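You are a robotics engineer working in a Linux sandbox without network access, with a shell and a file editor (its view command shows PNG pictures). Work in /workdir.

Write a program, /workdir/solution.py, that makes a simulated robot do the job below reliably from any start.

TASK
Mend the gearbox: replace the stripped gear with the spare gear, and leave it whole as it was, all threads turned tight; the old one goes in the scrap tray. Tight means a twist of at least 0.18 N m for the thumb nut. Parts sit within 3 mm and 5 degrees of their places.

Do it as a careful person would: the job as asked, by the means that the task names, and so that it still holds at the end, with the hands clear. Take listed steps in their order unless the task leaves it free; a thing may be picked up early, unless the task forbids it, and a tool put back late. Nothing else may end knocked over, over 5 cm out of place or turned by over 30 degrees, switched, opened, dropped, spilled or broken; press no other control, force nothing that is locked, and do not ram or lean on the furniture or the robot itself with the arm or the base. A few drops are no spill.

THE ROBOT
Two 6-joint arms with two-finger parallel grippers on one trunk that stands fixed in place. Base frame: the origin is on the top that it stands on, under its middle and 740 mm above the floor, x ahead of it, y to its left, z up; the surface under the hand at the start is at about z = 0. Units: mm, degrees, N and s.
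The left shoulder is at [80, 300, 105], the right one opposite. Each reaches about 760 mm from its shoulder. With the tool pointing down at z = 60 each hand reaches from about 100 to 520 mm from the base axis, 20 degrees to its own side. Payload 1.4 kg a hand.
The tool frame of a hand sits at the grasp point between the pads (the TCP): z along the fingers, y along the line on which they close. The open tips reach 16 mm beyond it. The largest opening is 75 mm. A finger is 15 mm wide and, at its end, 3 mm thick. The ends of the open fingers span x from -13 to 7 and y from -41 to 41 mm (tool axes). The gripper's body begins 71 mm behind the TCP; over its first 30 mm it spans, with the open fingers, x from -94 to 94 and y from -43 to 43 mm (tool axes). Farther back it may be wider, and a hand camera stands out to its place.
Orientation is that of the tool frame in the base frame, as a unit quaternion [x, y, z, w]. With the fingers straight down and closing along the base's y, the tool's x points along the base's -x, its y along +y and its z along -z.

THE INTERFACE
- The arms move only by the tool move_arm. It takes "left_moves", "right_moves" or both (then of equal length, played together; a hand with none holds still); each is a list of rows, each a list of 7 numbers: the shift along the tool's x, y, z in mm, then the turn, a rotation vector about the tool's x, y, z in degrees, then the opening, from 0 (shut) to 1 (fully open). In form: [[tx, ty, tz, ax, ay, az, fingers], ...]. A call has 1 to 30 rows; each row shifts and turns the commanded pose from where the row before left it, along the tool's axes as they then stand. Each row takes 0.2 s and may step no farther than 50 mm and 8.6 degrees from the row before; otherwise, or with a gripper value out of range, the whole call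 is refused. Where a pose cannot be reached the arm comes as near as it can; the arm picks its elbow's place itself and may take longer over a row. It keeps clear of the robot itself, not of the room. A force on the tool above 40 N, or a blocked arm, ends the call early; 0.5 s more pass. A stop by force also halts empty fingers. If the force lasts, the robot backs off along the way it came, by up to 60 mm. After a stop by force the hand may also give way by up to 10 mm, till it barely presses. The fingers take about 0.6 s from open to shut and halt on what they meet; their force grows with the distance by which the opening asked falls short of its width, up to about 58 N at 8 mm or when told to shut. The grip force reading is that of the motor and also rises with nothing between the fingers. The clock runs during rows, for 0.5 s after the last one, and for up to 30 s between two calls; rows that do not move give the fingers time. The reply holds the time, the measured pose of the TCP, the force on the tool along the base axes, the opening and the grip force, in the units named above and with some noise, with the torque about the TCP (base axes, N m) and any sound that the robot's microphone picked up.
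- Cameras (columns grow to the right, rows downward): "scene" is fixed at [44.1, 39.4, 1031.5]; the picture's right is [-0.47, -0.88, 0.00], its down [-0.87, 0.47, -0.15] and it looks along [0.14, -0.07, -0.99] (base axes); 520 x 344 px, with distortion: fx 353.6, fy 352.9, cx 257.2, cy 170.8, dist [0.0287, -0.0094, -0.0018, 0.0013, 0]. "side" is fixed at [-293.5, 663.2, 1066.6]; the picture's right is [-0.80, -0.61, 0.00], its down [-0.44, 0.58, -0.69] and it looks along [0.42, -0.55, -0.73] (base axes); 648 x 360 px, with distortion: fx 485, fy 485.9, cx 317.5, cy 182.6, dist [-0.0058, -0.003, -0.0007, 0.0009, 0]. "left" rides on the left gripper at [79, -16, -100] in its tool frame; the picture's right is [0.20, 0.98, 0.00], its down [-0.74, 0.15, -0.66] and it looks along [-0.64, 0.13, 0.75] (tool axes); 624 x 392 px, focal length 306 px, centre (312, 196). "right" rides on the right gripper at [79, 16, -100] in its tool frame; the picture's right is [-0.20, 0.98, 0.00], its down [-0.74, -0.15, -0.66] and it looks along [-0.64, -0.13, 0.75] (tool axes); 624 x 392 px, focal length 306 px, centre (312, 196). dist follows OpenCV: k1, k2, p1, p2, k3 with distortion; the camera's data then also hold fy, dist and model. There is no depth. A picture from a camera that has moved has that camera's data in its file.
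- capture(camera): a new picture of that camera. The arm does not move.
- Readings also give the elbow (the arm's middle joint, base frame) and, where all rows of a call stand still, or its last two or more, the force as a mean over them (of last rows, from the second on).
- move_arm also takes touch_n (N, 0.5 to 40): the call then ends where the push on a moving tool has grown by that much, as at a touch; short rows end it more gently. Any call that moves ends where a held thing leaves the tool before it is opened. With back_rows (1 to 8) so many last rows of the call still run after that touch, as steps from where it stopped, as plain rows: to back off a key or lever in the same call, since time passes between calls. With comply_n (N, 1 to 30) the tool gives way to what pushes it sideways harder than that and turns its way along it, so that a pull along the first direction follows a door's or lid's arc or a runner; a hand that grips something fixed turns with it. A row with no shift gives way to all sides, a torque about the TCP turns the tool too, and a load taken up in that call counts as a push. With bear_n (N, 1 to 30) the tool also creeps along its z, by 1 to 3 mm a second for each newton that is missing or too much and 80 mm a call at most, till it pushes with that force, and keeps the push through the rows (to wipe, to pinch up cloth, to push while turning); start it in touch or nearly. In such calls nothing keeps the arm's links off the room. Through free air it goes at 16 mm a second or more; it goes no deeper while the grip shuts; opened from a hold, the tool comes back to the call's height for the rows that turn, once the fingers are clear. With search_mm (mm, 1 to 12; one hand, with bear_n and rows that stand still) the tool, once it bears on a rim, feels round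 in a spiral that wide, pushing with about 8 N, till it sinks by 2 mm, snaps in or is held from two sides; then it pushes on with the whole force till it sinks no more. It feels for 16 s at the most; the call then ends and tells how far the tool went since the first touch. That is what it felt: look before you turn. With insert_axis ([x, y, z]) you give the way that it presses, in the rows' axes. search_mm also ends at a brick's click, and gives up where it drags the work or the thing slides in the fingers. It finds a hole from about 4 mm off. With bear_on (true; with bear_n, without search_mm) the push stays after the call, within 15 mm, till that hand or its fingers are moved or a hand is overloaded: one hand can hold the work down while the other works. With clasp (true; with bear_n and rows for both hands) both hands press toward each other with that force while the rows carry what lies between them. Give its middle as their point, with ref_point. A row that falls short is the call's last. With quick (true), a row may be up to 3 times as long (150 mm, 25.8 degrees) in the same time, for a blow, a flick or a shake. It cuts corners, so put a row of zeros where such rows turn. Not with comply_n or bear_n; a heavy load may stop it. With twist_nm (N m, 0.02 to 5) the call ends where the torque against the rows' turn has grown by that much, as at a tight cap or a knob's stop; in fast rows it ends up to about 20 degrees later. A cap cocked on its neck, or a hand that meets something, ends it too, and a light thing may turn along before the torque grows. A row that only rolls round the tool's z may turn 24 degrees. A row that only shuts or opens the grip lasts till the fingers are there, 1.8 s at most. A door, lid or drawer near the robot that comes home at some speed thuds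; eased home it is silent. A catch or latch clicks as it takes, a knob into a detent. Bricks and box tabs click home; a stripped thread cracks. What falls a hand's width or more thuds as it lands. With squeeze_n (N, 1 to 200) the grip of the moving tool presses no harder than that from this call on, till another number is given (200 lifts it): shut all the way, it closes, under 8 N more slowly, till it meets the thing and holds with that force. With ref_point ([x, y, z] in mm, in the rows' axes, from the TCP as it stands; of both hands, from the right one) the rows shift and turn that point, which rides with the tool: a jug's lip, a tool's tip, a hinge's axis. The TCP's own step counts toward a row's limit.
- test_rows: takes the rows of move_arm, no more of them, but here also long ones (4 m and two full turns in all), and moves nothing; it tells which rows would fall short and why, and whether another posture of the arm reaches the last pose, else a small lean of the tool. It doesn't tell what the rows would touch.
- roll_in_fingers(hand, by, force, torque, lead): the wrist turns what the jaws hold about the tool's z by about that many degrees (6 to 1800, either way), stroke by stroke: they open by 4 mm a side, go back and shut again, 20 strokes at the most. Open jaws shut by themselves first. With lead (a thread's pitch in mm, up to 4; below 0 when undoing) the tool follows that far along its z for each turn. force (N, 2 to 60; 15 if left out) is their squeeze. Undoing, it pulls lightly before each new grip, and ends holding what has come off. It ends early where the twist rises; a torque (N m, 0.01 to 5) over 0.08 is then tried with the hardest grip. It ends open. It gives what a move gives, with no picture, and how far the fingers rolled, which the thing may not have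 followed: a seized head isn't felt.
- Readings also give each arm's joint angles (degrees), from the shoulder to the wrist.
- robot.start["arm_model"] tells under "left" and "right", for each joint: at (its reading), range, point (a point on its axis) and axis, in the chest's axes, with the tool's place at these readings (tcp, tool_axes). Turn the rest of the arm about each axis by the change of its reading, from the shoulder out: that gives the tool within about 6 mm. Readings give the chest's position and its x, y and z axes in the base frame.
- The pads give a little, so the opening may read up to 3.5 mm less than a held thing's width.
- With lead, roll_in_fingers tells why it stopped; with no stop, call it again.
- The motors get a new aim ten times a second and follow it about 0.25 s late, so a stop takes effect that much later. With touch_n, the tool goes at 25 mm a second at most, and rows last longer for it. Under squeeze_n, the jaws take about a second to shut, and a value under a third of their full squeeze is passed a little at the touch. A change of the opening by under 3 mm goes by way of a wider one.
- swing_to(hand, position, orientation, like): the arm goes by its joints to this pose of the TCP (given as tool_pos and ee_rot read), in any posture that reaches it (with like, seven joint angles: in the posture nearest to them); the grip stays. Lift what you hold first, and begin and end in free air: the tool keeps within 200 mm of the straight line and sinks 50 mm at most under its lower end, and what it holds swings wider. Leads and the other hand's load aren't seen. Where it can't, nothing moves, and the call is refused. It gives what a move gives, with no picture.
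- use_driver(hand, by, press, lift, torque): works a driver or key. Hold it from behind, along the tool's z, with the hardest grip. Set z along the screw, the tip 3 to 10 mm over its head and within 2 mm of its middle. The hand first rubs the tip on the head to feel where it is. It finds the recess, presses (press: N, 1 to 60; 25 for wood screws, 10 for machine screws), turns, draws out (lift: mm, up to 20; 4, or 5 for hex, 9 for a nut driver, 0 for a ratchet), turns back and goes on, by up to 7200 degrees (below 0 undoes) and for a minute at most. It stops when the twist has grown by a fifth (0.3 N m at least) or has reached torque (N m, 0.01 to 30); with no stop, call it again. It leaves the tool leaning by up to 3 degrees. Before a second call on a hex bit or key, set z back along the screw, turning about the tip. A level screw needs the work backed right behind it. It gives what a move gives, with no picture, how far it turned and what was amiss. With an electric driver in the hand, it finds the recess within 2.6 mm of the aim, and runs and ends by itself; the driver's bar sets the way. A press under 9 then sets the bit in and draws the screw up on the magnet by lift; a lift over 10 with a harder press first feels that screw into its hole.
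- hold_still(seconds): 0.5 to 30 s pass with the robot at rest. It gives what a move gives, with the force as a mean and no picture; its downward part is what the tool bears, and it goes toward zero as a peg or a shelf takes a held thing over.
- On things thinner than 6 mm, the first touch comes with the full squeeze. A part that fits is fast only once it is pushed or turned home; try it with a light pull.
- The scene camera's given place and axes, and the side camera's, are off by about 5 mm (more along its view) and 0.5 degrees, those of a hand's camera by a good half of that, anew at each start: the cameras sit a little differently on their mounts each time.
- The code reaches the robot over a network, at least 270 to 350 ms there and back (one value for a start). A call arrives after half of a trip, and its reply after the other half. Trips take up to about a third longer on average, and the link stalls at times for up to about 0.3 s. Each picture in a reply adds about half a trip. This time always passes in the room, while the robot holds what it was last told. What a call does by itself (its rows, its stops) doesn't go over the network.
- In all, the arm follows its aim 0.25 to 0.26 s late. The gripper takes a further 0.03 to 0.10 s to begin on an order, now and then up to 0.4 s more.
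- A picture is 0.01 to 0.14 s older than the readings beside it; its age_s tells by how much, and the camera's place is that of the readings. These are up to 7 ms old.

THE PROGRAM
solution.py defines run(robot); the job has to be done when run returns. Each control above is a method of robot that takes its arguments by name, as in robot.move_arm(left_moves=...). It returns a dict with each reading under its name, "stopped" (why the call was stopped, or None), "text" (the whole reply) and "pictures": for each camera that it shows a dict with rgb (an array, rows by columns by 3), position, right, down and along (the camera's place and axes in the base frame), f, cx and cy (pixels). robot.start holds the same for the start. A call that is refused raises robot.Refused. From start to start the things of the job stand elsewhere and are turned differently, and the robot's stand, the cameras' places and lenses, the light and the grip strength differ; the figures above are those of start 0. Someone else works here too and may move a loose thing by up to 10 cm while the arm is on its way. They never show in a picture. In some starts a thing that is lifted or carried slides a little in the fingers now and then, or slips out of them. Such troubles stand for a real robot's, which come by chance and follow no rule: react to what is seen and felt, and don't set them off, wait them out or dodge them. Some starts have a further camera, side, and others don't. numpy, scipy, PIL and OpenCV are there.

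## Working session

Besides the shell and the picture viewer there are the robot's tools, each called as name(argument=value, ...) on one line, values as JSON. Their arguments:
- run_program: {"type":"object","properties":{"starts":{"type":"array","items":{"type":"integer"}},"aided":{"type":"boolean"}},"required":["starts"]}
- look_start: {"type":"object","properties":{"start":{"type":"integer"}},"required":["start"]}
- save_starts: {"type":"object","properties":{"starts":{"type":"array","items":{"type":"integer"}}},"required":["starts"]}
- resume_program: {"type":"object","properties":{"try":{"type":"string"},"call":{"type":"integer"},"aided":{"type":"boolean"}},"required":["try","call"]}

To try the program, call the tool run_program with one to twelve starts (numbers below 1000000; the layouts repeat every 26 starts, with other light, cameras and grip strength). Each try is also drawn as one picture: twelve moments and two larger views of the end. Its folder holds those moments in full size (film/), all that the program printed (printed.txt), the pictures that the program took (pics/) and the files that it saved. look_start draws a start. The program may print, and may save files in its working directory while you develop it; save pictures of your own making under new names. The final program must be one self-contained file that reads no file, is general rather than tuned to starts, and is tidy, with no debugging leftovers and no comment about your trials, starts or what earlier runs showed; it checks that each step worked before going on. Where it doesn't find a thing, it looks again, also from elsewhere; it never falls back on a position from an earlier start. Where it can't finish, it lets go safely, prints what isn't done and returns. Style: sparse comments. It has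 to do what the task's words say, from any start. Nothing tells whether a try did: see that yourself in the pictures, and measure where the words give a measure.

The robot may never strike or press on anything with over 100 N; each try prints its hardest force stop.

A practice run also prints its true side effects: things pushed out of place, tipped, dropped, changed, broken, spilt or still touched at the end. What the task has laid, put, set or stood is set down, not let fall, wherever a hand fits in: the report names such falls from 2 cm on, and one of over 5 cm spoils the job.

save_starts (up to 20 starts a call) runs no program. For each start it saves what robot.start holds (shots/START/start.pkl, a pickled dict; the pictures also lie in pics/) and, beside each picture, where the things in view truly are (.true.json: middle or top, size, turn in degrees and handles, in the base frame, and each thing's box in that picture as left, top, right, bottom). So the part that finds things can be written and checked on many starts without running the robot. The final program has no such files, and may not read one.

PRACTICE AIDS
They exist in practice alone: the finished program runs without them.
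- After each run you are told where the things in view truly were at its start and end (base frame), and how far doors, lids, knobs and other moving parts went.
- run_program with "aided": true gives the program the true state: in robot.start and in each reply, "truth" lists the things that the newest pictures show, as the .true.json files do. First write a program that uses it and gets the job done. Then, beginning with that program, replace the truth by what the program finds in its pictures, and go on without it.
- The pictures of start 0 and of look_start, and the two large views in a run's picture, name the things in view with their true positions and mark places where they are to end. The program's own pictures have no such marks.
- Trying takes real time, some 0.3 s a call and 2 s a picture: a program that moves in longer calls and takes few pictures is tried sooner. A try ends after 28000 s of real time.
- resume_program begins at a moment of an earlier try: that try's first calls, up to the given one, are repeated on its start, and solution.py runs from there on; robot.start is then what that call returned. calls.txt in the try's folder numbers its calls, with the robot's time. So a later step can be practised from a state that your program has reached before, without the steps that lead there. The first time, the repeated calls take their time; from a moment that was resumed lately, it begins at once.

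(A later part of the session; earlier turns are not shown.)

View /workdir/runs/046_start454/film.png

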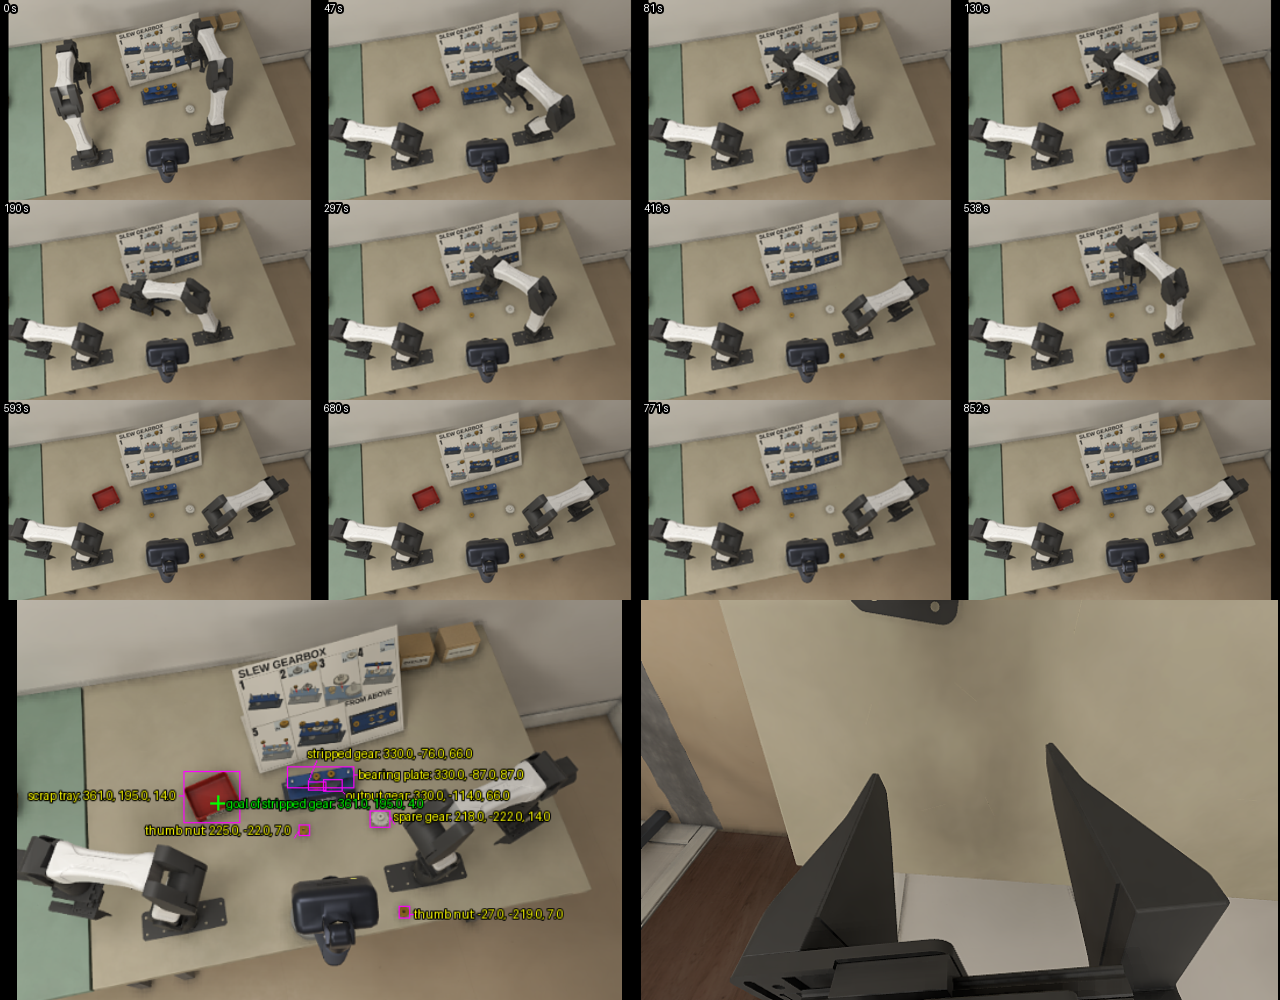

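```bash
cd /workdir && sed -n 278,680p src/d_job.py | head -c 29000
```

```text
        def score(T):
            return np.mean([view.weigh(own, part.solids, inv(view.place) @ T) for view, own in zip(views, layers)])
        tilts, moves = (0, 45, 90, 135, 180), np.diag([1, 1, 1, 4, 4, 0])[:5]
        if part is self.plate:
            tilts, moves = (0, 120, 180, -120), np.diag([3, 1, 1, 4, 1, 1])
        fits = [(0, pose(X[votes.argmax()], rot([0, 0, yaw]) @ rot([tilt, 0, 0])) @ pose(-part.middle))
                for tilt in tilts for yaw in range(0, 360, 30)]
        for step, keep in ((4, 24), (2, 10), (2, 8), (1, 4), (.5, 1)):
            steps = [part.about_middle(step * move) for move in moves]
            flipped = [(0, fits[0][1] @ part.about_middle([0, 0, 0, *turn])) for turn in 180 * np.eye(3)]
            fits = sorted((climb(score, T, steps) for _, T in fits + flipped), key=lambda fit: -fit[0])[:keep]
        area, T = fits[0]
        swollen = T @ pose(part.middle) @ np.diag([1.4, 1.4, 1.4, 1]) @ pose(-part.middle)
        spills = part is not self.plate and score(swollen) > .33 * area
        if area < 200 or spills or self.relief(part)[cells(apply(T, part.middle))] > 105:
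            return False
        part.pose = T
        for view in views * (part is self.plate):
            self.measure(part, view, [3, 3, 3, 5, 3, 3], 10)
        part.pose = raised(part.pose, max(0, -apply(part.pose, part.points)[:, 2].min()))
        return True

    def track(self, part, view):
        """Correct the part's place by its edges or, across the line of sight, by its silhouette."""
        if part is self.plate and self.measure(part, view, [3, 3, 3, 3, 1.5, 2], 14):
            return True
        layers, eye = self.layers(part, view), apply(inv(part.pose), view.place[:3, 3])
        across, T = np.linalg.svd([eye - part.middle])[2][1:], part.pose
        for step in (6, 3, 1.5, .7):
            moves = [pose(step * way) for way in across]
            area, T = climb(lambda E: view.weigh(layers, part.solids, inv(view.place) @ E), T, moves)
        if area < 80:
            return self.over_tray(part.pose[:3, 3])  # the tray's walls hide it or tint it red
        before, part.pose = part.pose, T
        return norm(gap(before, T)) < 16

    def guesses(self, thing, thorough):
        """Where to look for a thing, the likeliest places first."""
        hand, over_box = self.hand, apply(self.box, [0, 0, TRAVEL_HEIGHT])
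        if thing.pose is not None:
            yield thing.pose
        for stand_aside in (self.stand_back, lambda: hand.travel(hand.upright(over_box, 0))):
            stand_aside()
            views = self.overviews()
            yield from self.candidates(thing, *views)[:4]
            if thorough and thing is not self.tray:
                yield from (T for T in self.strays(thing, *views)[:3] if norm(T[:2, 3] - hand.base) < 560)
        room = self.room(thing)[0]
        for azimuth, radius in product(range(-60, 121, 30), (170, 300)):
            point = hand.around(radius, -azimuth * hand.outward)[:2, 3]
            if thorough and room[cells(point)] > 25 and norm(point) > 160:
                yield pose([*point, 0])

    def hover(self, point, heading):
        """Bring the hand over the point, or as far toward it as nothing tall is in the way."""
        hand, room, points = self.hand, self.room(self.hand.held, wary=False), hand_points(75)
        radius, azimuth = np.clip(norm(point - hand.base) - 15, REST_RADIUS, 480), hand.azimuth(point)
        blocked = [r - 10 for r in np.arange(260, radius, 10)
                   if not self.fits(room, hand.around(r, azimuth, heading), points)]
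        self.idle.make_way(point)
        with suppress(OutOfReach):
            hand.travel(hand.around(min([radius, *blocked]), azimuth, heading), opening=0 if hand.held else 1)

    def search(self, thing, thorough):
        """Look for a thing that lies flat or, if thorough, anyhow. Returns whether it stands as it should, or None."""
        hand, tried = self.hand, []
        for guess, turn in zip(self.guesses(thing, thorough), cycle((0, 0, 40, -40))):
            point, heading = guess[:2, 3], 0
            if norm(point - hand.base) < 380:
                heading = np.clip(turn + (0 if thing is self.tray else self.roomiest(point, thing)[0]), -100, 100)
            self.hover(point, heading)
            view = hand.look()
            if self.recognise(thing, view, guess):
                return slant(thing.pose) < 90
            strays = self.strays(thing, view) if thorough and thing is not self.tray else []
            for point in (T[:2, 3] for T in strays[:2]):
                if norm(point - hand.base) < 540 and sum(norm(point - other) < 30 for other in tried) < 2:
                    tried.append(point)
                    if self.make_out(thing, point):
                        flat = abs(thing.pose[2, 2]) > .85 and self.recognise(thing, hand.look(), thing.pose)
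                        return flat and slant(thing.pose) < 90
        return None

    def find(self, thing):
        """Bring the hand over a loose thing and measure its pose. Returns whether it was seen to stand as it should."""
        for thorough in sorted({thing.upset, True}):
            upright = self.search(thing, thorough)
            if upright is not None:
                return upright
        raise OutOfReach(f'the {thing.name} was not found')

    def check_hold(self, view):
        """Measure how the part sits in the fingers."""
        hand, part = self.hand, self.hand.held
        part.pose = hand.tool @ hand.hold
        match = self.measure(part, view, [2, 2, 2, 1.5, 1.5, 3], 10) or self.measure(part, view, [5, 5, 5, 8, 8, 8], 26)
        if match:
            hand.hold = inv(hand.tool) @ part.pose
        return match

    def on_pin(self, part):
        """Look whether the part is on its pins; its pose is then measured."""
        hand, last = self.hand, part.pose
        part.fitted, part.pose = False, self.home(part)
        for turn in (0, 30):
            hand.travel(hand.upright(apply(self.box, [.8 * part.x, 0, 135]), self.crosswise + turn), opening=1)
            view, seen = self.sight()
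            places = [raised(self.home(part), height) for height in (0, 5)]
            if seen and self.measure(part, view, [.5, .5, 3, 1, 1, .5], 6, places):
                if norm(gap(self.home(part), part.pose)[:2]) < 2.5:
                    part.fitted = True
                    return True
        part.pose = last
        return False

    def seated(self, part):
        return part.pose[2, 3] < part.z + 1.5

    def leave_seated(self, part):
        self.let_go()
        self.hand.move(raised(self.hand.tool, 30), step=10)
        return self.on_pin(part) and self.seated(part)

    # ------------------------------------------------------------ taking and leaving

    def yaw(self, T):
        return bearing(T[:2, 0]) - self.hand.azimuth(T[:3, 3])

    @property
    def crosswise(self):
        """The heading at which the camera looks across the gearbox."""
        return wrap(self.yaw(self.box) + 90, 180)

    def plate_heading(self, T):
        """The heading at which the plate at T has to be taken for the hand to be crosswise when it is fitted."""
        return wrap(self.crosswise + self.yaw(T) - self.yaw(self.box))

    def misgrip(self):
        """How far the hand would be turned from crosswise, and tilted, were the held part in its place."""
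        T = self.over_place(STUD_TOP, self.crosswise)
        return wrap(self.hand.heading(T) - self.crosswise), slant(T @ DOWN)

    def clearances(self, room, T, points):
        X = apply(T, points)
        return room[(np.clip(np.searchsorted(LEVELS, X[:, 2], 'right') - 1, 0, None), *cells(X))]

    def fits(self, room, T, points, margin=2):
        """Whether these points of the tool are clear at T; those far from the fingertips need more room."""
        return (self.clearances(room, T, points) > margin + np.clip(-points[:, 2] / 10, 0, 8)).all()

    @staticmethod
    def off_table(T, points, least):
        return (apply(T, points)[:, 2] > np.clip(-points[:, 2] / 6, least, 12)).all()

    def crowding(self, room, T, points):
        """From 0, where these points of the tool have room to spare at T, to more than 1, where they meet something."""
        near = np.clip(1 - self.clearances(room, T, points) / 25, 0, 1) ** 2
        wrist = apply(T, [0, 0, -140])[:2]
        return near.max() + near.mean() + max(0, 1 - norm(wrist) / 130)

    def roomiest(self, point, but):
        """Headings, by how well the hand, low over this point, keeps clear of what stands about."""
        room, points = self.room(but), hand_points(40)
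        return sorted(range(-105, 106, 15), key=lambda heading: abs(heading) / 2000
                      + self.crowding(room, self.hand.upright(np.r_[point, 20], heading), points))

    def laying(self, part, hold, width):
        """The least tilt at which the part can be set down, and the tool's way for that, in the frame of its place.

        A long part is stood on its far end and swung down; it turns between the pads."""
        tool, points = inv(hold), hand_points(width + 15)
        lean, axis = slant(tool @ DOWN), np.cross(tool[:3, 2], [0, 0, -1])
        axis /= norm(axis) + 1e-9

        def tipped(tilt):
            R = rot(axis * tilt)
            foot = part.points[(part.points @ R[2]).argmin()]
            return pose([*foot[:2], 0] - R @ foot, R) @ tool
        tilt = next((t for t in np.arange(max(0, lean - 80), lean, 3) if self.off_table(tipped(t), points, -1)), lean)
        way = [tipped(tilt)]
        if apply(way[0], PAD)[2] > 60:
            for share in np.linspace(.1, 1, 10):
                R = rot(axis * (tilt + share ** 2 * (lean - tilt - 15))) @ tool[:3, :3]
                way.append(pose(apply(tipped(tilt + share * (3 - tilt)), PAD), R) @ pose(-PAD))
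        return tilt, way

    def free_spot(self):
        """A place for the held part with room round it, on a short way to its seat."""
        hand, part = self.hand, self.hand.held
        tilt, way = self.laying(part, hand.hold, hand.span)
        room, home, tool = self.room(part), apply(self.home(part), part.points[::4]), way[-1]
        points = apply(inv(tool), np.vstack([part.points, *(apply(E, hand_points(hand.span + 15)) for E in way[::10])]))
        rolls = tilt > 20
        cramped = 8 * rolls * np.clip(80 + .4 * tilt - room[0], 0, None)

        def cost(T):
            shift = apply(T, part.points[::4]) - home if part is self.plate else (T - self.home(part))[:3, 3]
            over = self.over_gearbox(home + np.linspace(0, 1, 16)[:, None, None] * shift, 12).any(1).mean()
            outward = circle(1, hand.azimuth(T[:3, 3]))[0] @ (T @ way[0])[:2, 2]
            posture = 400 * abs(outward) + cramped[cells(T[:3, 3])] if rolls else abs(hand.heading(T @ tool)) / 5
            if part is self.plate and not tilt:
                posture += 4 * max(0, abs(self.plate_heading(T)) - 80)
            distance = norm(shift[..., :2], axis=-1).max()
            return distance * (1 + 3 * over) + 600 * self.crowding(room, T @ tool, points) + posture

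        spots = GRID[::8, ::8].reshape(-1, 2)
        spots = spots[(np.abs(norm(spots - hand.base, axis=1) - 275) < 95) & (room[0][cells(spots)] > 30)]
        spots = spots[norm(spots - self.tray.pose[:2, 3], axis=1) > 110]
        spots = spots[np.argsort(norm(spots - self.home(part)[:2, 3], axis=1) + cramped[cells(spots)])[:250]]
        options = [pose([*spot, 0]) @ spin(hand.azimuth(spot) + heading + 90 - bearing(tool[:2, 1]))
                   for spot in spots for heading in range(-90, 91, 18)]
        options = (T for T in sorted(options, key=cost)[::2]
                   if self.crowding(room, T @ tool, points) < .7 and all(hand.attains(T @ E) for E in way[::5]))
        for T in islice(options, 20):
            if all(hand.reaches(T @ E) for E in way[::10]):
                return T
        raise Trouble(f'there is no room on the table for the {part.name}')

    def grasp_pose(self, part, T, heading, lean=0):
        hand = self.hand
        if part is hand.held:
            yaw = bearing((hand.upright(T[:3, 3], heading) @ hand.hold)[:2, 0])
            return pose(T[:3, 3]) @ spin(yaw) @ inv(hand.hold)
        return hand.upright(T[:3, 3] + [0, 0, part.grip - 9], heading) @ pose(R=rot([0, lean, 0])) @ pose([-1.5, 0, -9])

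    def carry(self, T):
        """Take the held part to T: low over the table and by the shortest way across the gearbox, in case it slips."""
        hand = self.hand
        relief = np.clip(cv2.dilate(self.relief(hand.held), disc(28)), TRAY_RIM, 105)
        part = apply(hand.hold, hand.held.points)
        points = np.vstack([part, hand_points(hand.width)])

        def skim(E):
            X = apply(E, points)
            return raised(E, (relief[cells(X)] + 10 - X[:, 2]).max())

        def risk(way):
            falls = [E[2, 3] + 300 * self.over_gearbox(apply(E, part), 8).any() for E in way]
            unreachable = any(norm(E[:2, 3] - hand.base) <= REST_RADIUS or abs(hand.heading(E)) >= WRIST_TURN
                              for E in way[1:-1])
            return sum(fall * norm(gap(A, B)) for fall, A, B in zip(falls, way, way[1:])) + 1e6 * unreachable

        ways = [hand.route(hand.tool, T)]
        for end, other, order in ((hand.tool, T, 1), (T, hand.tool, -1)):
            if self.over_gearbox(end[:3, 3], 12):
                for direction in circle(8, bearing(self.box[:2, 0])):
                    leg = [pose([*(distance * direction), 0]) @ end for distance in range(0, 130, 20)]
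                    leg = leg[:1 + sum(skim(E)[2, 3] > skim(leg[-1])[2, 3] + 5 for E in leg)]
                    ways.append((leg[:-1] + hand.route(leg[-1], other))[::order])
        way = min(([skim(E) for E in way] for way in ways), key=risk)
        way = [skim(hand.stance(skim(E))[0]) for E in swivel(hand.tool, way[0]) + way + swivel(T, way[-1])[::-1]]
        heights = maximum_filter1d([E[2, 3] for E in way], 3)
        hand.follow([*(raised(E, height - E[2, 3]) for E, height in zip(way, heights)), T], step=25)

    def height(self):
        return (self.hand.tool @ self.hand.hold)[2, 3]

    def close_on(self, part, width=None, wider=3.5):
        hand, width = self.hand, width or part.width
        hand.grip(0, squeeze_n=SQUEEZE)
        if not -min(3.5, width / 2) < hand.width + 1 - width < wider:
            hand.grip(width + 15)
            raise Trouble(f'no grip on the {part.name}')
        hand.held, hand.hold, hand.span = part, inv(hand.tool) @ part.pose, max(width, hand.width)
        part.upset, part.failed_grasps = True, []

    def let_go(self):
        hand = self.hand
        part, hand.held = hand.held, None
        part.pose = hand.tool @ hand.hold
        hand.grip(hand.span + 15)

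    def lower(self, T, limit):
        """Go down from T till the held part stands on something, but no more than limit."""
        hand, top = self.hand, T[2, 3]
        while hand.tool[2, 3] > top - limit:
            before = hand.tool[2, 3]
            hand.move(raised(T, before - top - 7), step=2.5)
            if hand.tool[2, 3] > before - 1.5:
                hand.move(raised(T, hand.tool[2, 3] - top - 2))
                return
        raise Trouble(f'there is nothing under the {hand.held.name} to set it on')

    def set_down(self, place):
        """Lower the held part onto this place. Returns whether it got down to the table."""
        hand, part = self.hand, self.hand.held
        tilt, way = self.laying(part, hand.hold, hand.span)
        self.carry(raised(place @ way[0], 34))
        if not tilt and self.check_hold(hand.look()):
            way = self.laying(part, hand.hold, hand.span)[1]
        if way[1:]:
            hand.move(*[raised(place @ E, 14) for E in way], step=12, turn=5)
            hand.hold = inv(way[-1])
        self.lower(raised(place @ way[-1], 14), 45)
        return hand.tool[2, 3] < way[-1][2, 3] + 10 + slant(way[-1] @ DOWN) / 8

    def park(self):
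        hand, part = self.hand, self.hand.held
        for _ in range(3):
            place = self.free_spot()
            with suppress(OutOfReach):
                if self.set_down(place):
                    break
            self.bare[norm(GRID - place[:2, 3], axis=2) < 40] = 0
        else:
            raise Trouble(f'the {part.name} could not be set down')
        self.let_go()
        back = hand.tool @ pose([0, 0, -20])
        hand.go_toward(back, raised(back, 15))
        if slant(part.pose) < 10:
            self.recognise(part, hand.look(), part.pose)

    def approach(self, part):
        """The best heading and lean at which the arm gets to a part that stands upright, or None."""
        hand, headings = self.hand, self.roomiest(part.pose[:2, 3], part)
        room, points = self.room(part, wary=False), hand_points(part.width + 15)
        if part is self.plate:
            usual = self.plate_heading(part.pose)
            headings += [heading for heading in wrap(usual + np.array([0, 180])) if abs(heading) < 105]
            headings.sort(key=lambda heading: abs(wrap(heading - usual, 180)) + abs(wrap(heading - usual)) / 6)
        for lean, heading in product((0, 15, -15, 30, -30), headings):
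            T = self.grasp_pose(part, part.pose, heading, lean)
            with suppress(OutOfReach):
                if self.clearances(room, hand.stance(T)[0], points).min() > 3 and hand.reaches(T):
                    return heading, lean
        return None

    def take_up(self, part, way):
        hand, T = self.hand, self.grasp_pose(part, part.pose, *way)
        part.failed_grasps.append(T)
        hand.travel(raised(T, 50), opening=(part.width + 15) / 75)
        for height, tolerance in ((20, 1), (0, .6), (0, .6)):
            view = hand.look()
            match = (self.measure(part, view, [4, 4, 3, .3, .3, 3], 14)
                     or self.measure(part, view, [4, 4, 3, 6, 6, 3], 14))
            shaded = not height and match.share > .4
            if not (match or shaded):
                raise Trouble(f'the {part.name} is no longer where it was seen')
            T = self.grasp_pose(part, part.pose, *way)
            hand.settle(raised(T, height), tolerance)
        self.close_on(part)
        hand.move(raised(T, 25), step=8)
        self.check_hold(hand.look())

    def any_grasp(self, part):
        """For a part that lies anyhow: the tool's pose in its frame, the hold that results, and the width; or None."""
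        hand, room, options = self.hand, self.room(part, wary=False), []
        grasps = [grasp for solid in part.solids for grasp in solid.grasps()]
        for (jaws, width), roll, skew, lift in product(grasps, range(0, 360, 10), (0, -20, 20), (0, 3, 6)):
            square, wide = raised(part.pose @ jaws @ pose(R=rot([0, roll, 0])), lift), hand_points(width + 15)
            T = square @ pose(R=rot([skew, 0, 0])) @ pose(-PAD)
            if slant(T @ DOWN) > 55 or not self.off_table(T, wide, 1):
                continue
            tool, hold = inv(part.pose) @ T, pose(PAD) @ inv(square) @ part.pose
            fingers = np.vstack([apply(tool, wide), apply(inv(hold), hand_points(width + 5))])
            fingers = fingers[norm(fingers - jaws[:3, 3], axis=1) < 50]
            pads = [apply(tool, [PAD + [0, k * (width / 2 - 1.5), z] for z in range(-10, 5, 2)]) for k in (1, -1)]
            if self.fits(room, T, wide) and all(map(part.contains, pads)) and not part.contains(fingers):
                cost = max(10, self.laying(part, hold, width)[0]) + lift ** 2 + abs(skew) - width / 2
                cost += 250 * self.crowding(room, T, wide) ** 3 + slant(T @ DOWN) / 8 + 50 * max(0, -T[2, 0])
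                cost += 30 * sum(norm(gap(T, failed)[3:]) < 40 for failed in part.failed_grasps)
                options.append((cost, tool, hold, width))
        options = (grasp for grasp in cheapest(options)
                   if all(hand.attains(raised(part.pose @ grasp[0], height)) for height in (0, 60)))
        return next((grasp for grasp in islice(options, 25) if hand.reaches(part.pose @ grasp[0])), None)

    def any_shove(self, part):
        """The tool's way for pushing a part out of a corner, and the opening; spread fingers keep it between them."""
        hand, room, options = self.hand, self.room(part, wary=False), []
        X, middle = apply(part.pose, part.points), apply(part.pose, part.middle)
        axes = circle(8, bearing(self.box[:2, 0]))
        leans = [np.eye(3)] + [rot([*(lean * axis), 0]) for lean in (20, 35) for axis in axes]
        directions = circle(24, bearing((part.pose if part is self.plate else self.box)[:2, 0]))
        for (x, y), aside, height in product(directions, (0, -7, 7), (7, 10)):
            ahead, tip = np.array([x, y, 0]), np.r_[middle[:2] + [-y * aside, x * aside], height]
            freedom = [self.clearances(room, pose(far * ahead), X).clip(0, 30).mean() for far in (0, 25, 50, 70)]
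            in_line = X[(np.abs(np.cross(X - tip, ahead)[:, 2]) < 6) & (X[:, 2] > height)]
            gain = np.mean(freedom[1:]) - freedom[0]
            if gain < 1 or not len(in_line):
                continue
            tip += ahead * (((in_line - tip) @ ahead).min() - 14)
            stances = [(turn, 0) for turn in range(0, 360, 30)]
            stances += [(turn, .4 * part.patch.width) for turn in (0, 180) if not aside]
            for lean, (turn, spread) in product(leans, stances):
                R, points = lean @ (spin(bearing(ahead) + turn) @ DOWN)[:3, :3], hand_points(spread)
                way = [pose(tip + distance * ahead, R) @ pose([0, 0, -14]) for distance in range(0, 81, 20)]
                clear = abs(hand.heading(way[0])) < WRIST_TURN and all(self.fits(room, T, points, .5) for T in way)
                if clear and not part.contains(apply(inv(part.pose) @ way[0], points)):
                    cost = 250 * max(self.crowding(room, T, points) for T in way) ** 3 + slant(way[0] @ DOWN) / 4
                    options.append((cost + abs(aside) + height - 3 * gain + 60 * (not spread), way, spread))
        options = ((way, spread) for way, spread in cheapest(options) if all(map(hand.attains, way)))
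        for way, spread in islice(options, 15):
            if all(map(hand.reaches, way[::4])):
                return way, spread
        raise OutOfReach(f'the {part.name} lies where the fingers do not get at it')

    def shove(self, part):
        hand, (way, spread) = self.hand, self.any_shove(part)
        hand.travel(raised(way[0], 115), opening=spread / 75)
        hand.follow([raised(way[0], 25)], step=15)
        self.sight()
        hand.settle(raised(way[0], 12), 2, 4)
        hand.move(*way, step=5, touch_n=24)
```

```bash
cd /workdir && cat src/c_hand.py
```

```text
# ---------------------------------------------------------------- one arm

TRAVEL_HEIGHT, REST_RADIUS, SWING_RADIUS = 145, 130, 370
REST_SWING, WRIST_TURN = 70, 112


class Hand:
    """An arm that is steered in true coordinates; the error of its readings is learnt from pictures."""

    def __init__(self, robot, side):
        self.robot, self.side, self.reply = robot, side, robot.start
        self.kin = Kinematics(robot.start, side)
        self.base = self.kin.points[0, :2]
        self.command, self.opening, self.lag = self.read, 1., np.zeros(6)
        sign = 1 if side == 'right' else -1
        self.mount = given_pose(dict(position=[79, 16 * sign, -100], right=[-.2030 * sign, .9792, 0],
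                                     down=[-.7386, -.1531 * sign, -.6565], along=[-.6428, -.1333 * sign, .7543]))
        self.errors, self.sightings, self.local = np.zeros(15), [], np.zeros(6)
        self.outward, self.table, self.held, self.hold, self.span = -sign, None, None, None, 0

    def reading(self, name):
        return self.reply[f'{self.side}_{name}']

    @property
    def width(self):
        return self.reading('width')

    @property
    def read(self):
        return pose(self.reading('tool_pos'), Rotation.from_quat(self.reading('ee_rot')).as_matrix())

    def joints(self, T):
        rough = np.array(self.reading('joint angles'))[JOINTS]
        q = self.kin.inverse(T, rough)
        return rough if q is None else q

    def model(self, q, errors):
        """The true tool pose, given offsets of the joints, of the arm's base and of the tool."""
        return pose(errors[6:9]) @ self.kin.forward(q + errors[:6]) @ delta(errors[9:])

    def leftover(self, T):
        """What the model missed at the last sighting; it holds only nearby."""
        if not self.sightings:
            return np.zeros(6)
        return self.local * np.exp(-(norm(T[:3, 3] - self.sightings[-1][1][:3, 3]) / 80) ** 2)

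    @property
    def tool(self):
        T = self.model(self.joints(self.read), self.errors)
        return nudged(T, self.leftover(T))

    def learn(self, T, information):
        """Take in that the tool is truly at T."""
        q, spread = self.joints(self.read), inv(information) + np.diag([.5, .5, .5, .15, .15, .15]) ** 2
        rest = [s for s in self.sightings if np.abs(s[0] - q).max() > 3]
        self.sightings = rest[-24:] + [(q, T, np.linalg.cholesky(inv(spread)).T)]

        def residual(errors):
            misses = [(weight, inv(self.model(joints, errors)) @ true) for joints, true, weight in self.sightings]
            return np.concatenate([weight @ gap(pose(), miss) for weight, miss in misses])
        self.errors, _ = refine(residual, self.errors, np.array([3] * 6 + [10] * 3 + [1, 1, 2, .3, .3, .3]), rounds=2)
        self.local = gap(self.model(q, self.errors), T)

    def azimuth(self, position):
        return bearing(position[:2] - self.base)

    def heading(self, T):
        """Yaw of the tool against the arm's plane; at 0 the camera is on the side of the arm's base."""
        return wrap(bearing(T[:2, 1]) - 90 - self.azimuth(T[:3, 3]))

    def solve(self, T):
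        """The joint readings at which the tool is truly at T, or None."""
        T = pose(-self.errors[6:9]) @ nudged(T, -self.leftover(T)) @ inv(delta(self.errors[9:]))
        senses = self.kin.axes[:, 2]
        seed = np.array([senses[0] * self.azimuth(T[:3, 3]), 20, 90, 70, 90, senses[5] * self.heading(T)])
        q = self.kin.inverse(T, seed)
        return None if q is None else q - self.errors[:6]

    def upright(self, position, heading):
        return pose(position) @ spin(self.azimuth(position) + heading) @ DOWN

    def around(self, radius, azimuth, heading=0, height=TRAVEL_HEIGHT):
        return self.upright(np.r_[self.base + radius * circle(1, azimuth)[0], height], heading)

    def stance(self, T):
        """T, leaning outward as far as the wrist's range requires, and the joint readings for it."""
        axis = circle(1, self.azimuth(T[:3, 3]) - 90)[0]
        for lean in (*range(8), *range(8, 64, 2)):
            leaned = nudged(T, np.r_[0, 0, 0, axis * lean, 0])
            q = self.solve(leaned)
            if self.kin.margin(q) > 1:
                return leaned, q
        raise OutOfReach(f'the {self.side} arm does not reach {np.round(T[:3, 3])}')

    def attains(self, T):
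        return self.kin.margin(self.solve(T)) > 3

    def reaches(self, T):
        """Whether the arm gets down to T from above, with some room to spare, without meeting the robot itself."""
        around = [pose([*shift, -3]) @ T for shift in 4 * circle(4)]
        try:
            aims = [self.stance(E)[1] + self.lag for E in (raised(T, 100), *around)]
        except OutOfReach:
            return False
        lead_in = np.linspace(self.joints(self.command), aims[0], 4, endpoint=False)[1:]
        way = [self.command, *map(self.kin.forward, (*lead_in, *aims))]
        rows = [[*np.round(gap(pose(), inv(A) @ B), 1).tolist(), 1] for A, B in zip(way, way[1:])]
        short = re.search(r'fall short: row ([\d, ]+)', self.robot.test_rows(**{f'{self.side}_moves': rows})['text'])
        return not short or int(re.findall(r'\d+', short[1])[-1]) <= len(lead_in)

    def play(self, aims, opening=None, **options):
        """One row for each set of joint angles. Returns why the arm stopped early, or None."""
        self.opening = self.opening if opening is None else opening
        for first in range(0, len(aims), 30):
            rows, command = [], self.command
            for q in aims[first:first + 30]:
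                row = np.round(gap(pose(), inv(command) @ self.kin.forward(q)), 1)
                command = command @ delta(row)
                rows.append([*row.tolist(), float(self.opening)])
            try:
                self.reply = self.robot.move_arm(**{f'{self.side}_moves': rows}, **options)
            except self.robot.Refused as refusal:
                raise Trouble(f'a move was refused: {refusal}')
            short = 'out of reach' in self.reply['text']
            self.command = self.read if short or self.reply['stopped'] else command
            if self.held and self.width < self.span / 3:
                part, self.held = self.held, None
                part.pose = pose([*self.tool[:2, 3], 0])
                raise Trouble(f'the {part.name} slipped out of the fingers')
            if short and norm(gap(self.read, command)[:3]) > 8:
                raise OutOfReach(f'the {self.side} arm does not get to {np.round(command[:3, 3])}')
            if self.reply['stopped']:
                return self.reply['stopped']
        return None

    def through(self, waypoints, opening=None, step=30, turn=7, **options):
        """Go through these joint angles in rows of at most step mm and turn degrees."""
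        aims = [self.joints(self.command)]
        for q in waypoints:
            start = aims[-1]
            way = gap(self.kin.forward(start), self.kin.forward(q))
            count = int(max(norm(way[:3]) / step, norm(way[3:]) / turn, np.abs(q - start).max() / turn)) + 1
            aims += [start + (q - start) * (i + 1) / count for i in range(count)]
        return self.play(aims[1:], opening, **options)

    def move(self, *poses, **options):
        return self.through([self.stance(T)[1] + self.lag for T in poses], **options)

    def go_toward(self, *poses):
        """Like move, as far as the joints' ranges allow."""
        aims = [q for q in map(self.solve, poses) if q is not None]
        self.through([np.clip(q + self.lag, *(self.kin.limits + [1, -1]).T) for q in aims], step=10)

    def grip(self, width, **options):
        self.play([self.joints(self.command)], min(1, width / 75), **options)

    def correct(self, T, gain=1., **options):
        """Shift the command by what the tool still lacks to T."""
        change = self.stance(T)[1] - self.joints(self.read)
        return self.through([self.joints(self.command) + gain * change], **options)

    def strain(self):
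        """How far the command lies below the tool; the arm presses with about 1.3 N for each mm."""
        return self.read[2, 3] - self.command[2, 3]

    def pressing(self):
        return norm(self.reading('wrist_force')) > 15 and norm(gap(self.read, self.command)[:3]) > 5

    def miss(self, T, points=((0, 0, 15), (10, 0, -15))):
        """How far these points of the tool are from their places at T; height counts half."""
        return norm((apply(self.tool, points) - apply(T, points)) * [1, 1, .5], axis=1).max()

    def settle(self, T, tolerance, tries=7, **where):
        """Work the tool against the joints' friction to T, unless it meets something."""
        for attempt in range(tries):
            if self.miss(T, **where) < tolerance * (1 + attempt / 10):
                break
            if self.correct(T, .8 if attempt else 1, step=10) or self.pressing():
                self.go_toward(self.tool)
                return self.miss(T, **where)
        lag = self.joints(self.command) - self.joints(self.read)
        self.lag += .25 * (np.clip(lag, self.lag - 1, self.lag + 1) - self.lag)
        return self.miss(T, **where)

    def route(self, A, B):
        """Upright poses at travel height that lead round the arm's base from A to B; wide swings keep close in."""
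        stops = [np.array([norm(T[:2, 3] - self.base), self.azimuth(T[:3, 3]),
                           np.clip(self.heading(T), -WRIST_TURN, WRIST_TURN)]) for T in (A, B)]
        if abs(stops[1][1] - stops[0][1]) > 15:
            stops[1:1] = [np.r_[min(stop[0], SWING_RADIUS), stop[1:]] for stop in stops]
        places = [stops[0]]
        for a, b in zip(stops, stops[1:]):
            count = int(np.ceil(max(np.abs(b - a) / [24, 24 * 57 / max(a[0], b[0]), 13])))
            places += list(np.linspace(a, b, count + 1)[1:])
        return [self.around(*place) for place in places]

    def follow(self, way, **options):
        stopped = self.move(*way, **options)
        if stopped:
            raise Trouble(f'the {self.side} arm was stopped on its way: {stopped}')

    def travel(self, T, **options):
        self.follow([*self.route(self.tool, T), T], **options)

    def draw_in(self):
        self.travel(self.around(REST_RADIUS, self.azimuth(self.tool[:3, 3])))

    def rest(self, swing=REST_SWING):
        """Fold the arm and swing it aside."""
        goal = self.around(REST_RADIUS, swing * self.outward)
        if self.miss(goal) > 15:
            self.draw_in()
            self.travel(goal)

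    def make_way(self, point):
        """Turn the folded arm's flank to a point near its base, so that the other hand gets there."""
        if norm(point - self.base) < 300:
            self.rest(np.clip(self.outward * self.azimuth(point) + 90, 0, REST_SWING))

    def look(self, fingers=False):
        view = View(self.robot.capture(camera=self.side)['pictures'][self.side], self.tool @ self.mount, self.table)
        if not fingers:
            view.hide_hand(self.mount, self.width)
        return view

    def check_camera(self):
        """Learn how the camera sits on the gripper, and the table's tint in it."""
        for azimuth in (0, 25, -25):
            self.travel(self.around(REST_RADIUS, azimuth * self.outward), opening=1)
            view = self.look(fingers=True)
            match = view.fit_mount(self.mount, self.width)
            if match.share > .8:
                self.mount, self.table = self.mount @ delta(match.x), view.table_tint()
                return
        raise Trouble(f'the {self.side} camera does not show the fingers')
```

```bash
cd /workdir && awk '{print $1,$2,$4}' runs/046_start454/calls.txt | awk '$2>290' | awk '{printf "%s:%s:%s ", $1,$2,substr($3,1,4)}' | head -c 5000; echo; ls runs/046_start454/pics/*.png | xargs -n1 basename | tr '\n' ' '; cat lg.py; cat src/zz_t.py; cat src/z_dev.py
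```

```text
131:290.6:move 132:292.2:move 133:296.1:move 134:297.5:move 135:298.6:move 136:300.3:move 137:303.8:move 138:305.3:move 139:309.2:move 140:310.6:move 141:311.7:move 142:313.0:move 143:316.5:move 144:318.4:move 145:322.4:move 146:323.8:move 147:324.9:move 148:326.2:move 149:329.7:move 150:331.4:move 151:335.7:move 152:337.0:move 153:338.3:move 154:339.2:test 155:342.4:move 156:343.9:move 157:345.5:move 158:350.0:move 159:350.5:capt 160:353.6:move 161:354.2:capt 162:360.3:move 163:360.8:capt 164:365.6:move 165:370.6:move 166:371.0:capt 167:371.7:capt 168:379.2:move 169:382.7:move 170:383.1:capt 171:384.1:test 172:384.5:test 173:384.9:test 174:385.6:test 175:387.3:test 176:387.7:test 177:388.1:test 178:388.5:test 179:388.9:test 180:389.3:test 181:389.7:test 182:390.2:test 183:390.6:test 184:391.0:test 185:391.4:test 186:391.8:test 187:392.2:test 188:392.6:test 189:392.9:test 190:393.4:test 191:393.8:test 192:396.0:move 193:397.5:move 194:403.6:move 195:404.1:capt 196:407.1:move 197:407.5:capt 198:411.2:move 199:416.4:move 200:416.8:capt 201:417.5:capt 202:424.8:move 203:427.7:move 204:428.1:capt 205:429.2:test 206:429.6:test 207:429.9:test 208:430.7:test 209:432.4:test 210:432.9:test 211:433.4:test 212:433.8:test 213:434.2:test 214:434.7:test 215:435.1:test 216:435.6:test 217:436.0:test 218:436.4:test 219:436.8:test 220:437.2:test 221:437.7:test 222:438.0:test 223:438.5:test 224:438.9:test 225:439.3:test 226:439.7:test 227:440.0:test 228:440.4:test 229:442.5:move 230:443.9:move 231:450.0:move 232:450.4:capt 233:453.4:move 234:453.8:capt 235:457.6:move 236:462.9:move 237:463.3:capt 238:463.9:capt 239:471.2:move 240:474.1:move 241:474.6:capt 242:475.6:test 243:476.0:test 244:476.4:test 245:477.3:test 246:479.0:test 247:479.4:test 248:479.8:test 249:480.3:test 250:480.6:test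 251:481.0:test 252:481.4:test 253:481.8:test 254:482.2:test 255:482.6:test 256:483.0:test 257:483.4:test 258:483.7:test 259:484.1:test 260:484.5:test 261:484.9:test 262:485.4:test 263:485.7:test 264:486.1:test 265:488.3:move 266:489.8:move 267:495.9:move 268:496.3:capt 269:499.3:move 270:499.9:capt 271:503.4:move 272:508.8:move 273:509.1:capt 274:509.7:capt 275:516.9:move 276:519.8:move 277:520.2:capt 278:521.2:test 279:521.6:test 280:521.9:test 281:522.6:test 282:524.1:test 283:524.7:test 284:525.1:test 285:525.5:test 286:525.8:test 287:526.2:test 288:526.6:test 289:527.1:test 290:527.5:test 291:527.9:test 292:529.9:move 293:531.4:move 294:537.5:move 295:538.0:capt 296:541.1:move 297:541.5:capt 298:545.1:move 299:550.4:move 300:550.8:capt 301:551.4:capt 302:558.7:move 303:561.6:move 304:562.0:capt 305:563.0:test 306:563.3:test 307:563.8:test 308:564.5:test 309:566.0:test 310:566.3:test 311:566.7:test 312:567.1:test 313:567.5:test 314:567.9:test 315:568.3:test 316:568.7:test 317:569.1:test 318:569.6:test 319:570.0:test 320:570.3:test 321:572.4:move 322:574.0:move 323:580.1:move 324:580.5:capt 325:583.5:move 326:583.9:capt 327:587.5:move 328:592.8:move 329:593.2:capt 330:593.9:capt 331:601.2:move 332:604.0:move 333:604.4:capt 334:605.4:test 335:605.8:test 336:606.2:test 337:606.9:test 338:608.6:test 339:609.0:test 340:609.4:test 341:609.8:test 342:610.1:test 343:610.5:test 344:610.8:test 345:611.2:test 346:611.7:test 347:612.1:test 348:612.5:test 349:612.9:test 350:613.3:test 351:613.8:test 352:614.1:test 353:614.6:test 354:615.0:test 355:617.2:move 356:618.7:move 357:624.9:move 358:625.3:capt 359:628.5:move 360:628.9:capt 361:632.5:move 362:638.0:move 363:638.5:capt 364:639.2:capt 365:646.5:move 366:649.4:move 367:649.8:capt 368:650.8:test 369:651.3:test 370:651.7:test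 371:652.4:test 372:654.1:test 373:654.5:test 374:655.0:test 375:655.4:test 376:655.8:test 377:656.1:test 378:656.5:test 379:656.9:test 380:657.3:test 381:659.4:move 382:660.9:move 383:667.0:move 384:667.4:capt 385:670.4:move 386:670.8:capt 387:674.4:move 388:679.7:move 389:680.1:capt 390:680.7:capt 391:688.0:move 392:690.9:move 393:691.4:capt 394:692.3:test 395:692.7:test 396:693.2:test 397:693.9:test 398:695.5:test 399:695.9:test 400:696.2:test 401:696.6:test 402:697.0:test 403:697.5:test 404:697.8:test 405:698.2:test 406:698.6:test 407:699.0:test 408:699.4:test 409:699.8:test 410:700.2:test 411:700.6:test 412:701.0:test 413:701.5:test 414:701.9:test 415:702.2:test 416:702.7:test 417:703.1:test 418:703.5:test 419:703.9:test 420:704.4:test 421:706.6:move 422:708.3:move 423:714.2:move 424:714.6:capt 425:717.6:move 426:718.0:capt 427:721.8:move 428:727.2:move 429:727.7:capt 430:728.3:capt 431:735.6:move 432:738.5:move 433:738.9:capt 434:739.9:test 435:740.2:test 436:740.6:test 437:741.4:test 438:743.0:test 439:743.4:test 440:743.8:test 441:744.2:test 442:744.6:test 443:745.0:test 444:745.4:test 445:745.9:test 446:746.3:test 447:746.8:test 448:747.2:test 449:747.5:test 450:747.9:test 451:748.3:test 452:750.3:move 453:751.9:move 454:758.0:move 455:758.3:capt 456:761.4:move 457:761.9:capt 458:765.7:move 459:771.0:move 460:771.5:capt 461:772.1:capt 462:779.4:move 463:782.3:move 464:7
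000_left.png 000_right.png 000_scene.png 000_side.png 007_scene.png 008_side.png 011_right.png 013_right.png 016_right.png 019_right.png 020_scene.png 021_side.png 024_right.png 027_right.png 108_right.png 120_right.png 124_right.png 195_right.png 198_right.png 200_right.png 203_scene.png 204_side.png 207_right.png 233_right.png 235_right.png 239_scene.png 240_side.png 243_right.png 272_right.png 274_right.png 278_scene.png 279_side.png 282_right.png 310_right.png 312_right.png 315_scene.png 316_side.png 319_right.png 338_right.png 340_right.png 343_scene.png 344_side.png 347_right.png 368_right.png 370_right.png 373_scene.png 374_side.png 377_right.png 403_right.png 405_right.png 408_scene.png 409_side.png 412_right.png 429_right.png 431_right.png 435_scene.png 436_side.png 439_right.png 470_right.png 473_right.png 476_scene.png 477_side.png 480_right.png 502_right.png 504_right.png 508_scene.png 509_side.png 512_right.png 538_right.png 540_right.png 544_scene.png 545_side.png 548_right.png import pickle, cv2, numpy as np
def log(run):
    L = pickle.load(open(f'/workdir/runs/{run}/log.pkl','rb'))
    for e in L:
        for p in e['r'].get('pictures', {}).values(): p['rgb'] = cv2.imdecode(p['rgb'], 1)
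    return L
def pics(L): return {e['call']: e for e in L if e['name']=='capture'}
def pic(e): return e['r']['pictures'][e['kw']['camera']]
def sheet(ims, cols, name='v/a.png', labels=None):
    h=max(i.shape[0] for i in ims); w=max(i.shape[1] for i in ims); rows=-(-len(ims)//cols)
    out=np.zeros((rows*h, cols*w,3),np.uint8)
    for k,i in enumerate(ims):
        out[k//cols*h:k//cols*h+i.shape[0], k%cols*w:k%cols*w+i.shape[1]]=i[:,:,::-1]
        if labels: cv2.putText(out,str(labels[k]),(k%cols*w+4,k//cols*h+16),0,.55,(0,0,255),2)
    cv2.imwrite('/workdir/'+name,out)
if __name__=='__main__':
    import sys
    P=pics(log(sys.argv[1]))
    if len(sys.argv)==2: print([(k,e['where'][-3:]) for k,e in P.items()])
    else: 
        ks=[int(k) for k in sys.argv[2:]]; sheet([pic(P[k])['rgb'] for k in ks], 3 if len(ks)>4 else 2, labels=ks)


CASES = [('037_start21', 107, 0), ('037_start30', 721, 0)]
def run(robot):
    def miss(case):
        e = pickle.load(open(f'/workdir/runs/{case[0]}/log.pkl', 'rb'))[case[1] - 1]
        return abs(e['r']['clock'] - robot.start['clock'])
    name, call, index = min(CASES, key=miss); assert miss((name, call)) < 1
    robot = SPY[0] = Spy(robot); job = JOB[0] = revive(robot, name, call); part = job.things[index]
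    for h in job.hands: h.reply = robot.start if h.side + '_tool_pos' in robot.start else h.reply; h.command = h.read
    job.hand.held = None; part.fitted = False; part.upset = True; part.pose = pose([*job.hand.tool[:2, 3], 0])
    try:
        job.recover(part); job.attempt(job.remove, part, 4); loud('end', true(part.name, part.pose[:3, 3]))
    except Trouble as t: loud(t)
    finally: dump()


import pickle, os, sys, time, traceback
np.set_printoptions(precision=2, suppress=True, linewidth=200)
LOG = []; TXT = []
class Spy:
    def __init__(s, robot):
        s.r = robot; s.start = robot.start; s.Refused = robot.Refused; s.calls = 0; s.truth = robot.start.get('truth'); s.clock = robot.start['clock']
    def __getattr__(s, name):
        def call(**kw):
            r = getattr(s.r, name)(**kw); s.calls += 1; s.clock = r.get('clock', s.clock)
            if r.get('truth'): s.truth = r['truth']
            e = dict(call=s.calls, name=name, kw=kw, r={k: v for k, v in r.items() if k != 'pictures'}, where=[f.name for f in traceback.extract_stack()[-16:-1] if f.name != 'g'])
            if r.get('pictures'): e['r']['pictures'] = {k: dict(p, rgb=cv2.imencode('.png', p['rgb'])[1]) for k, p in r['pictures'].items()}
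            j = JOB[0]
            if j and j.hand:
                h = next((h for h in j.hands if h.side == kw.get('camera')), j.hand)
                if name == 'capture': e.update(tool=h.tool, mount=h.mount, width=h.width, table=h.table, box=j.box, hold=h.hold, held=h.held and j.things.index(h.held), parts=[(p.pose, p.fitted) for p in j.things])
            LOG.append(e)
            extra = [l for l in r['text'].split('\n') if l and not l.startswith(('left_', 'right_', 'chest', 'clock', 'stops so', 'right joints', 'left joints'))]
            if extra and name not in ('capture', 'test_rows'): (say if any(w in str(extra) for w in ('twist', 'torque grew', 'left the tool')) else loud)('  !!', extra)
            return r
        return call
JOB = [None]; SPY = [None]; real_print = print
def say(*a): TXT.append(' '.join(map(str, (f'[{SPY[0].calls} {SPY[0].clock:.0f}s]', *a))))
def loud(*a):
    if not SPY[0]: return real_print(*a)
    say(*a); real_print(TXT[-1][:150])
print = loud
def true(name, near=None):
    ts = [t for t in SPY[0].truth or [] if t['name'] == name]
    if near is not None: ts.sort(key=lambda t: norm(np.array(t['centre'][:2]) - near[:2]))
    return ts and (ts[0]['centre'], ts[0]['yaw'], ts[0]['tilt'])
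def trace(cls, name, show, before=None):
    f = getattr(cls, name)
    def g(self, *a, **k):
        if before and SPY[0]: before(self, *a, **k)
        r = f(self, *a, **k); s = SPY[0] and show(self, r, *a, **k)
        if s is not None: say(name, *s)
        return r
    g.__name__ = name
    setattr(cls, name, g)
def snapshot(job):
    ix = lambda o, L: next((i for i, p in enumerate(L) if p is o), None)
    return pickle.dumps(dict(hands=[{k: v for k, v in h.__dict__.items() if k not in ('kin', 'robot', 'reply', 'held')} | dict(kin=h.kin.__dict__, held=ix(h.held, job.things), reply={k: v for k, v in h.reply.items() if k != 'pictures'}) for h in job.hands],
        hand=ix(job.hand, job.hands), parts=[{k: v for k, v in p.__dict__.items() if k not in ('model', 'solids', 'points', 'middle', 'colours', 'patch')} for p in job.things], rest={k: v for k, v in job.__dict__.items() if isinstance(v, (np.ndarray, int, float, str, tuple))} | dict(cameras=job.cameras)))
def save(job):
    os.makedirs('states', exist_ok=True); import zlib
    open(f'states/{SPY[0].calls}.pkl', 'wb').write(zlib.compress(snapshot(job))); STATES[SPY[0].calls] = zlib.compress(snapshot(job))
STATES = {}
def load(robot, run, call):
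    import zlib
    st = pickle.loads(zlib.decompress(pickle.load(open(f'/workdir/runs/{run}/states.pkl', 'rb'))[call])); shot = pickle.load(open('/workdir/shots/0/start.pkl', 'rb'))
    class R: start = shot
    job = Job(R); job.robot = robot
    for h, d in zip(job.hands, st['hands']):
        h.kin.__dict__.update(d.pop('kin')); h.__dict__.update(d); h.robot = robot; h.held = None if h.held is None else job.things[h.held]
    job.hand = None if st['hand'] is None else job.hands[st['hand']]
    for p, d in zip(job.things, st['parts']): p.__dict__.update({k: v for k, v in d.items() if k not in ('patch', 'width', 'grip')})
    job.__dict__.update(st['rest'])
    return job
def save(job):
    import zlib; STATES[SPY[0].calls] = zlib.compress(snapshot(job))
def dump():
    pickle.dump(LOG, open('log.pkl', 'wb')); pickle.dump(STATES, open('states.pkl', 'wb')); open('trace.txt', 'w').write('\n'.join(TXT) + '\n')
def begin(label):
    def before(s, *a, **k): save(s); say('==', label, *[p.name for p in a if isinstance(p, Thing)])
    return before
for name in ('remove', 'scrap', 'install', 'fasten', 'recover', 'park', 'find', 'screw', 'rescue'): trace(Job, name, lambda *a, **k: None, begin(name))
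trace(Job, 'sight', lambda s, r, *a, **k: (f'{r[1].share:.2f} {r[1].count}', r[1].x))
trace(Job, 'measure', lambda s, r, p, *a, **k: (p.name, bool(r), f'{r.share:.2f} {r.count}', r.x, *([] if p.pose is None else [p.pose[:3, 3], f'tilt {slant(p.pose):.1f}', true(p.name, p.pose[:3, 3])])))
trace(Hand, 'settle', lambda s, r, *a, **k: (f'{r:.2f}', s.lag))
trace(Hand, 'check_camera', lambda s, r: (s.mount[:3, 3], s.table))
trace(Job, 'close_on', lambda s, r, p, *a, **k: (p.name, s.hand.width, s.hand.reading('grasp_force'), s.hand.hold[:3, 3]))
trace(Job, 'stroke', lambda s, r, n, *a, **k: s.hand.held and ((s.hand.tool @ s.hand.hold)[:3, 3] - n.pose[:3, 3], s.hand.reading('wrist_force'), s.hand.reading('wrist_torque')[2], s.hand.width))
trace(Job, 'pull_off', lambda s, r, n, h: (r, (s.hand.tool @ s.hand.hold)[:3, 3] - n.pose[:3, 3], true('thumb nut', n.pose[:3, 3])))
trace(Job, 'tighten', lambda s, r, n, h: (r, round(h), round(s.hand.heading(s.hand.tool)), s.hand.reading('wrist_torque')[2], n.pose[2, 3].round(1)))
trace(Job, 'push', lambda s, r, h, depth=8: (r, round(h), depth, s.height().round(1), s.hand.reading('wrist_force')))
trace(Job, 'thread_on', lambda s, r, *a: (s.height().round(1), s.hand.reading('wrist_force')))
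trace(Job, 'lower', lambda s, r, *a: (apply(s.hand.tool @ s.hand.hold, s.hand.held.points)[:, 2].min().round(1), s.hand.reading('wrist_force'), s.hand.tool[:3, 3], f'{slant(s.hand.tool @ DOWN):.0f}'))
trace(Job, 'free_spot', lambda s, r, *a: (r[:3, 3], round(s.laying(s.hand.held, s.hand.hold, s.hand.span)[0])))
trace(Job, 'make_out', lambda s, r, p, point: (p.name, r, point, *([apply(p.pose, p.middle), round(slant(p.pose)), true(p.name, p.pose[:3, 3])] if r else [])))
trace(Job, 'track', lambda s, r, p, v: (r, apply(p.pose, p.middle), true(p.name, p.pose[:3, 3])))
trace(Job, 'inverted', lambda s, r, p, v: (p.name, true(p.name, p.pose[:3, 3])) if r else None)
trace(Job, 'in_tray', lambda s, r: (r,))
trace(Job, 'any_shove', lambda s, r, p: (apply(inv(s.box), r[0][0][:3, 3]), apply(inv(s.box), r[0][-1][:3, 3]), round(slant(r[0][0] @ DOWN)), r[1], s.hand.solve(r[0][0])))
trace(Job, 'any_grasp', lambda s, r, p: r and (f'w {r[2]:.0f} lean {slant(p.pose @ r[0] @ DOWN):.0f} cam {(p.pose @ r[0])[2, 0]:.1f} heading {s.hand.heading(p.pose @ r[0]):.0f}', apply(inv(r[1]), PAD), s.hand.solve(p.pose @ r[0])))
trace(Job, 'approach', lambda s, r, p: (p.pose[:2, 3], r))
trace(Job, 'survey', lambda s, r: (s.box[:2, 3], bearing(s.box[:2, 0]).round(1), s.spare.pose[:2, 3], s.tray.pose[:2, 3], s.hand.errors))
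def run(robot):
    robot = SPY[0] = Spy(robot); job = JOB[0] = Job(robot)
    try: job.mend(); loud('end')
    except Exception as e: loud('CRASH', repr(e), [(f.name, f.lineno) for f in traceback.extract_tb(e.__traceback__)][-3:]); say(traceback.format_exc())
    finally: dump()
def revive(robot, run, call):
    """State at an arbitrary call: the last saved one, with the commands since replayed."""
    first = max(s for s in pickle.load(open(f'/workdir/runs/{run}/states.pkl', 'rb')) if s <= call); job = load(robot, run, first)
    for e in pickle.load(open(f'/workdir/runs/{run}/log.pkl', 'rb'))[first:call]:
        if 'parts' in e:
            for p, (T, f) in zip(job.things, e['parts']): p.pose, p.fitted = T, f
        for h in job.hands:
            if e['name'] == 'move_arm' and h.side + '_moves' in e['kw']:
                h.reply = e['r']
                for row in e['kw'][h.side + '_moves']: h.command = h.command @ delta(np.array(row[:6])); h.opening = row[6]
                if e['r']['stopped']: h.command = h.read
    return job
```

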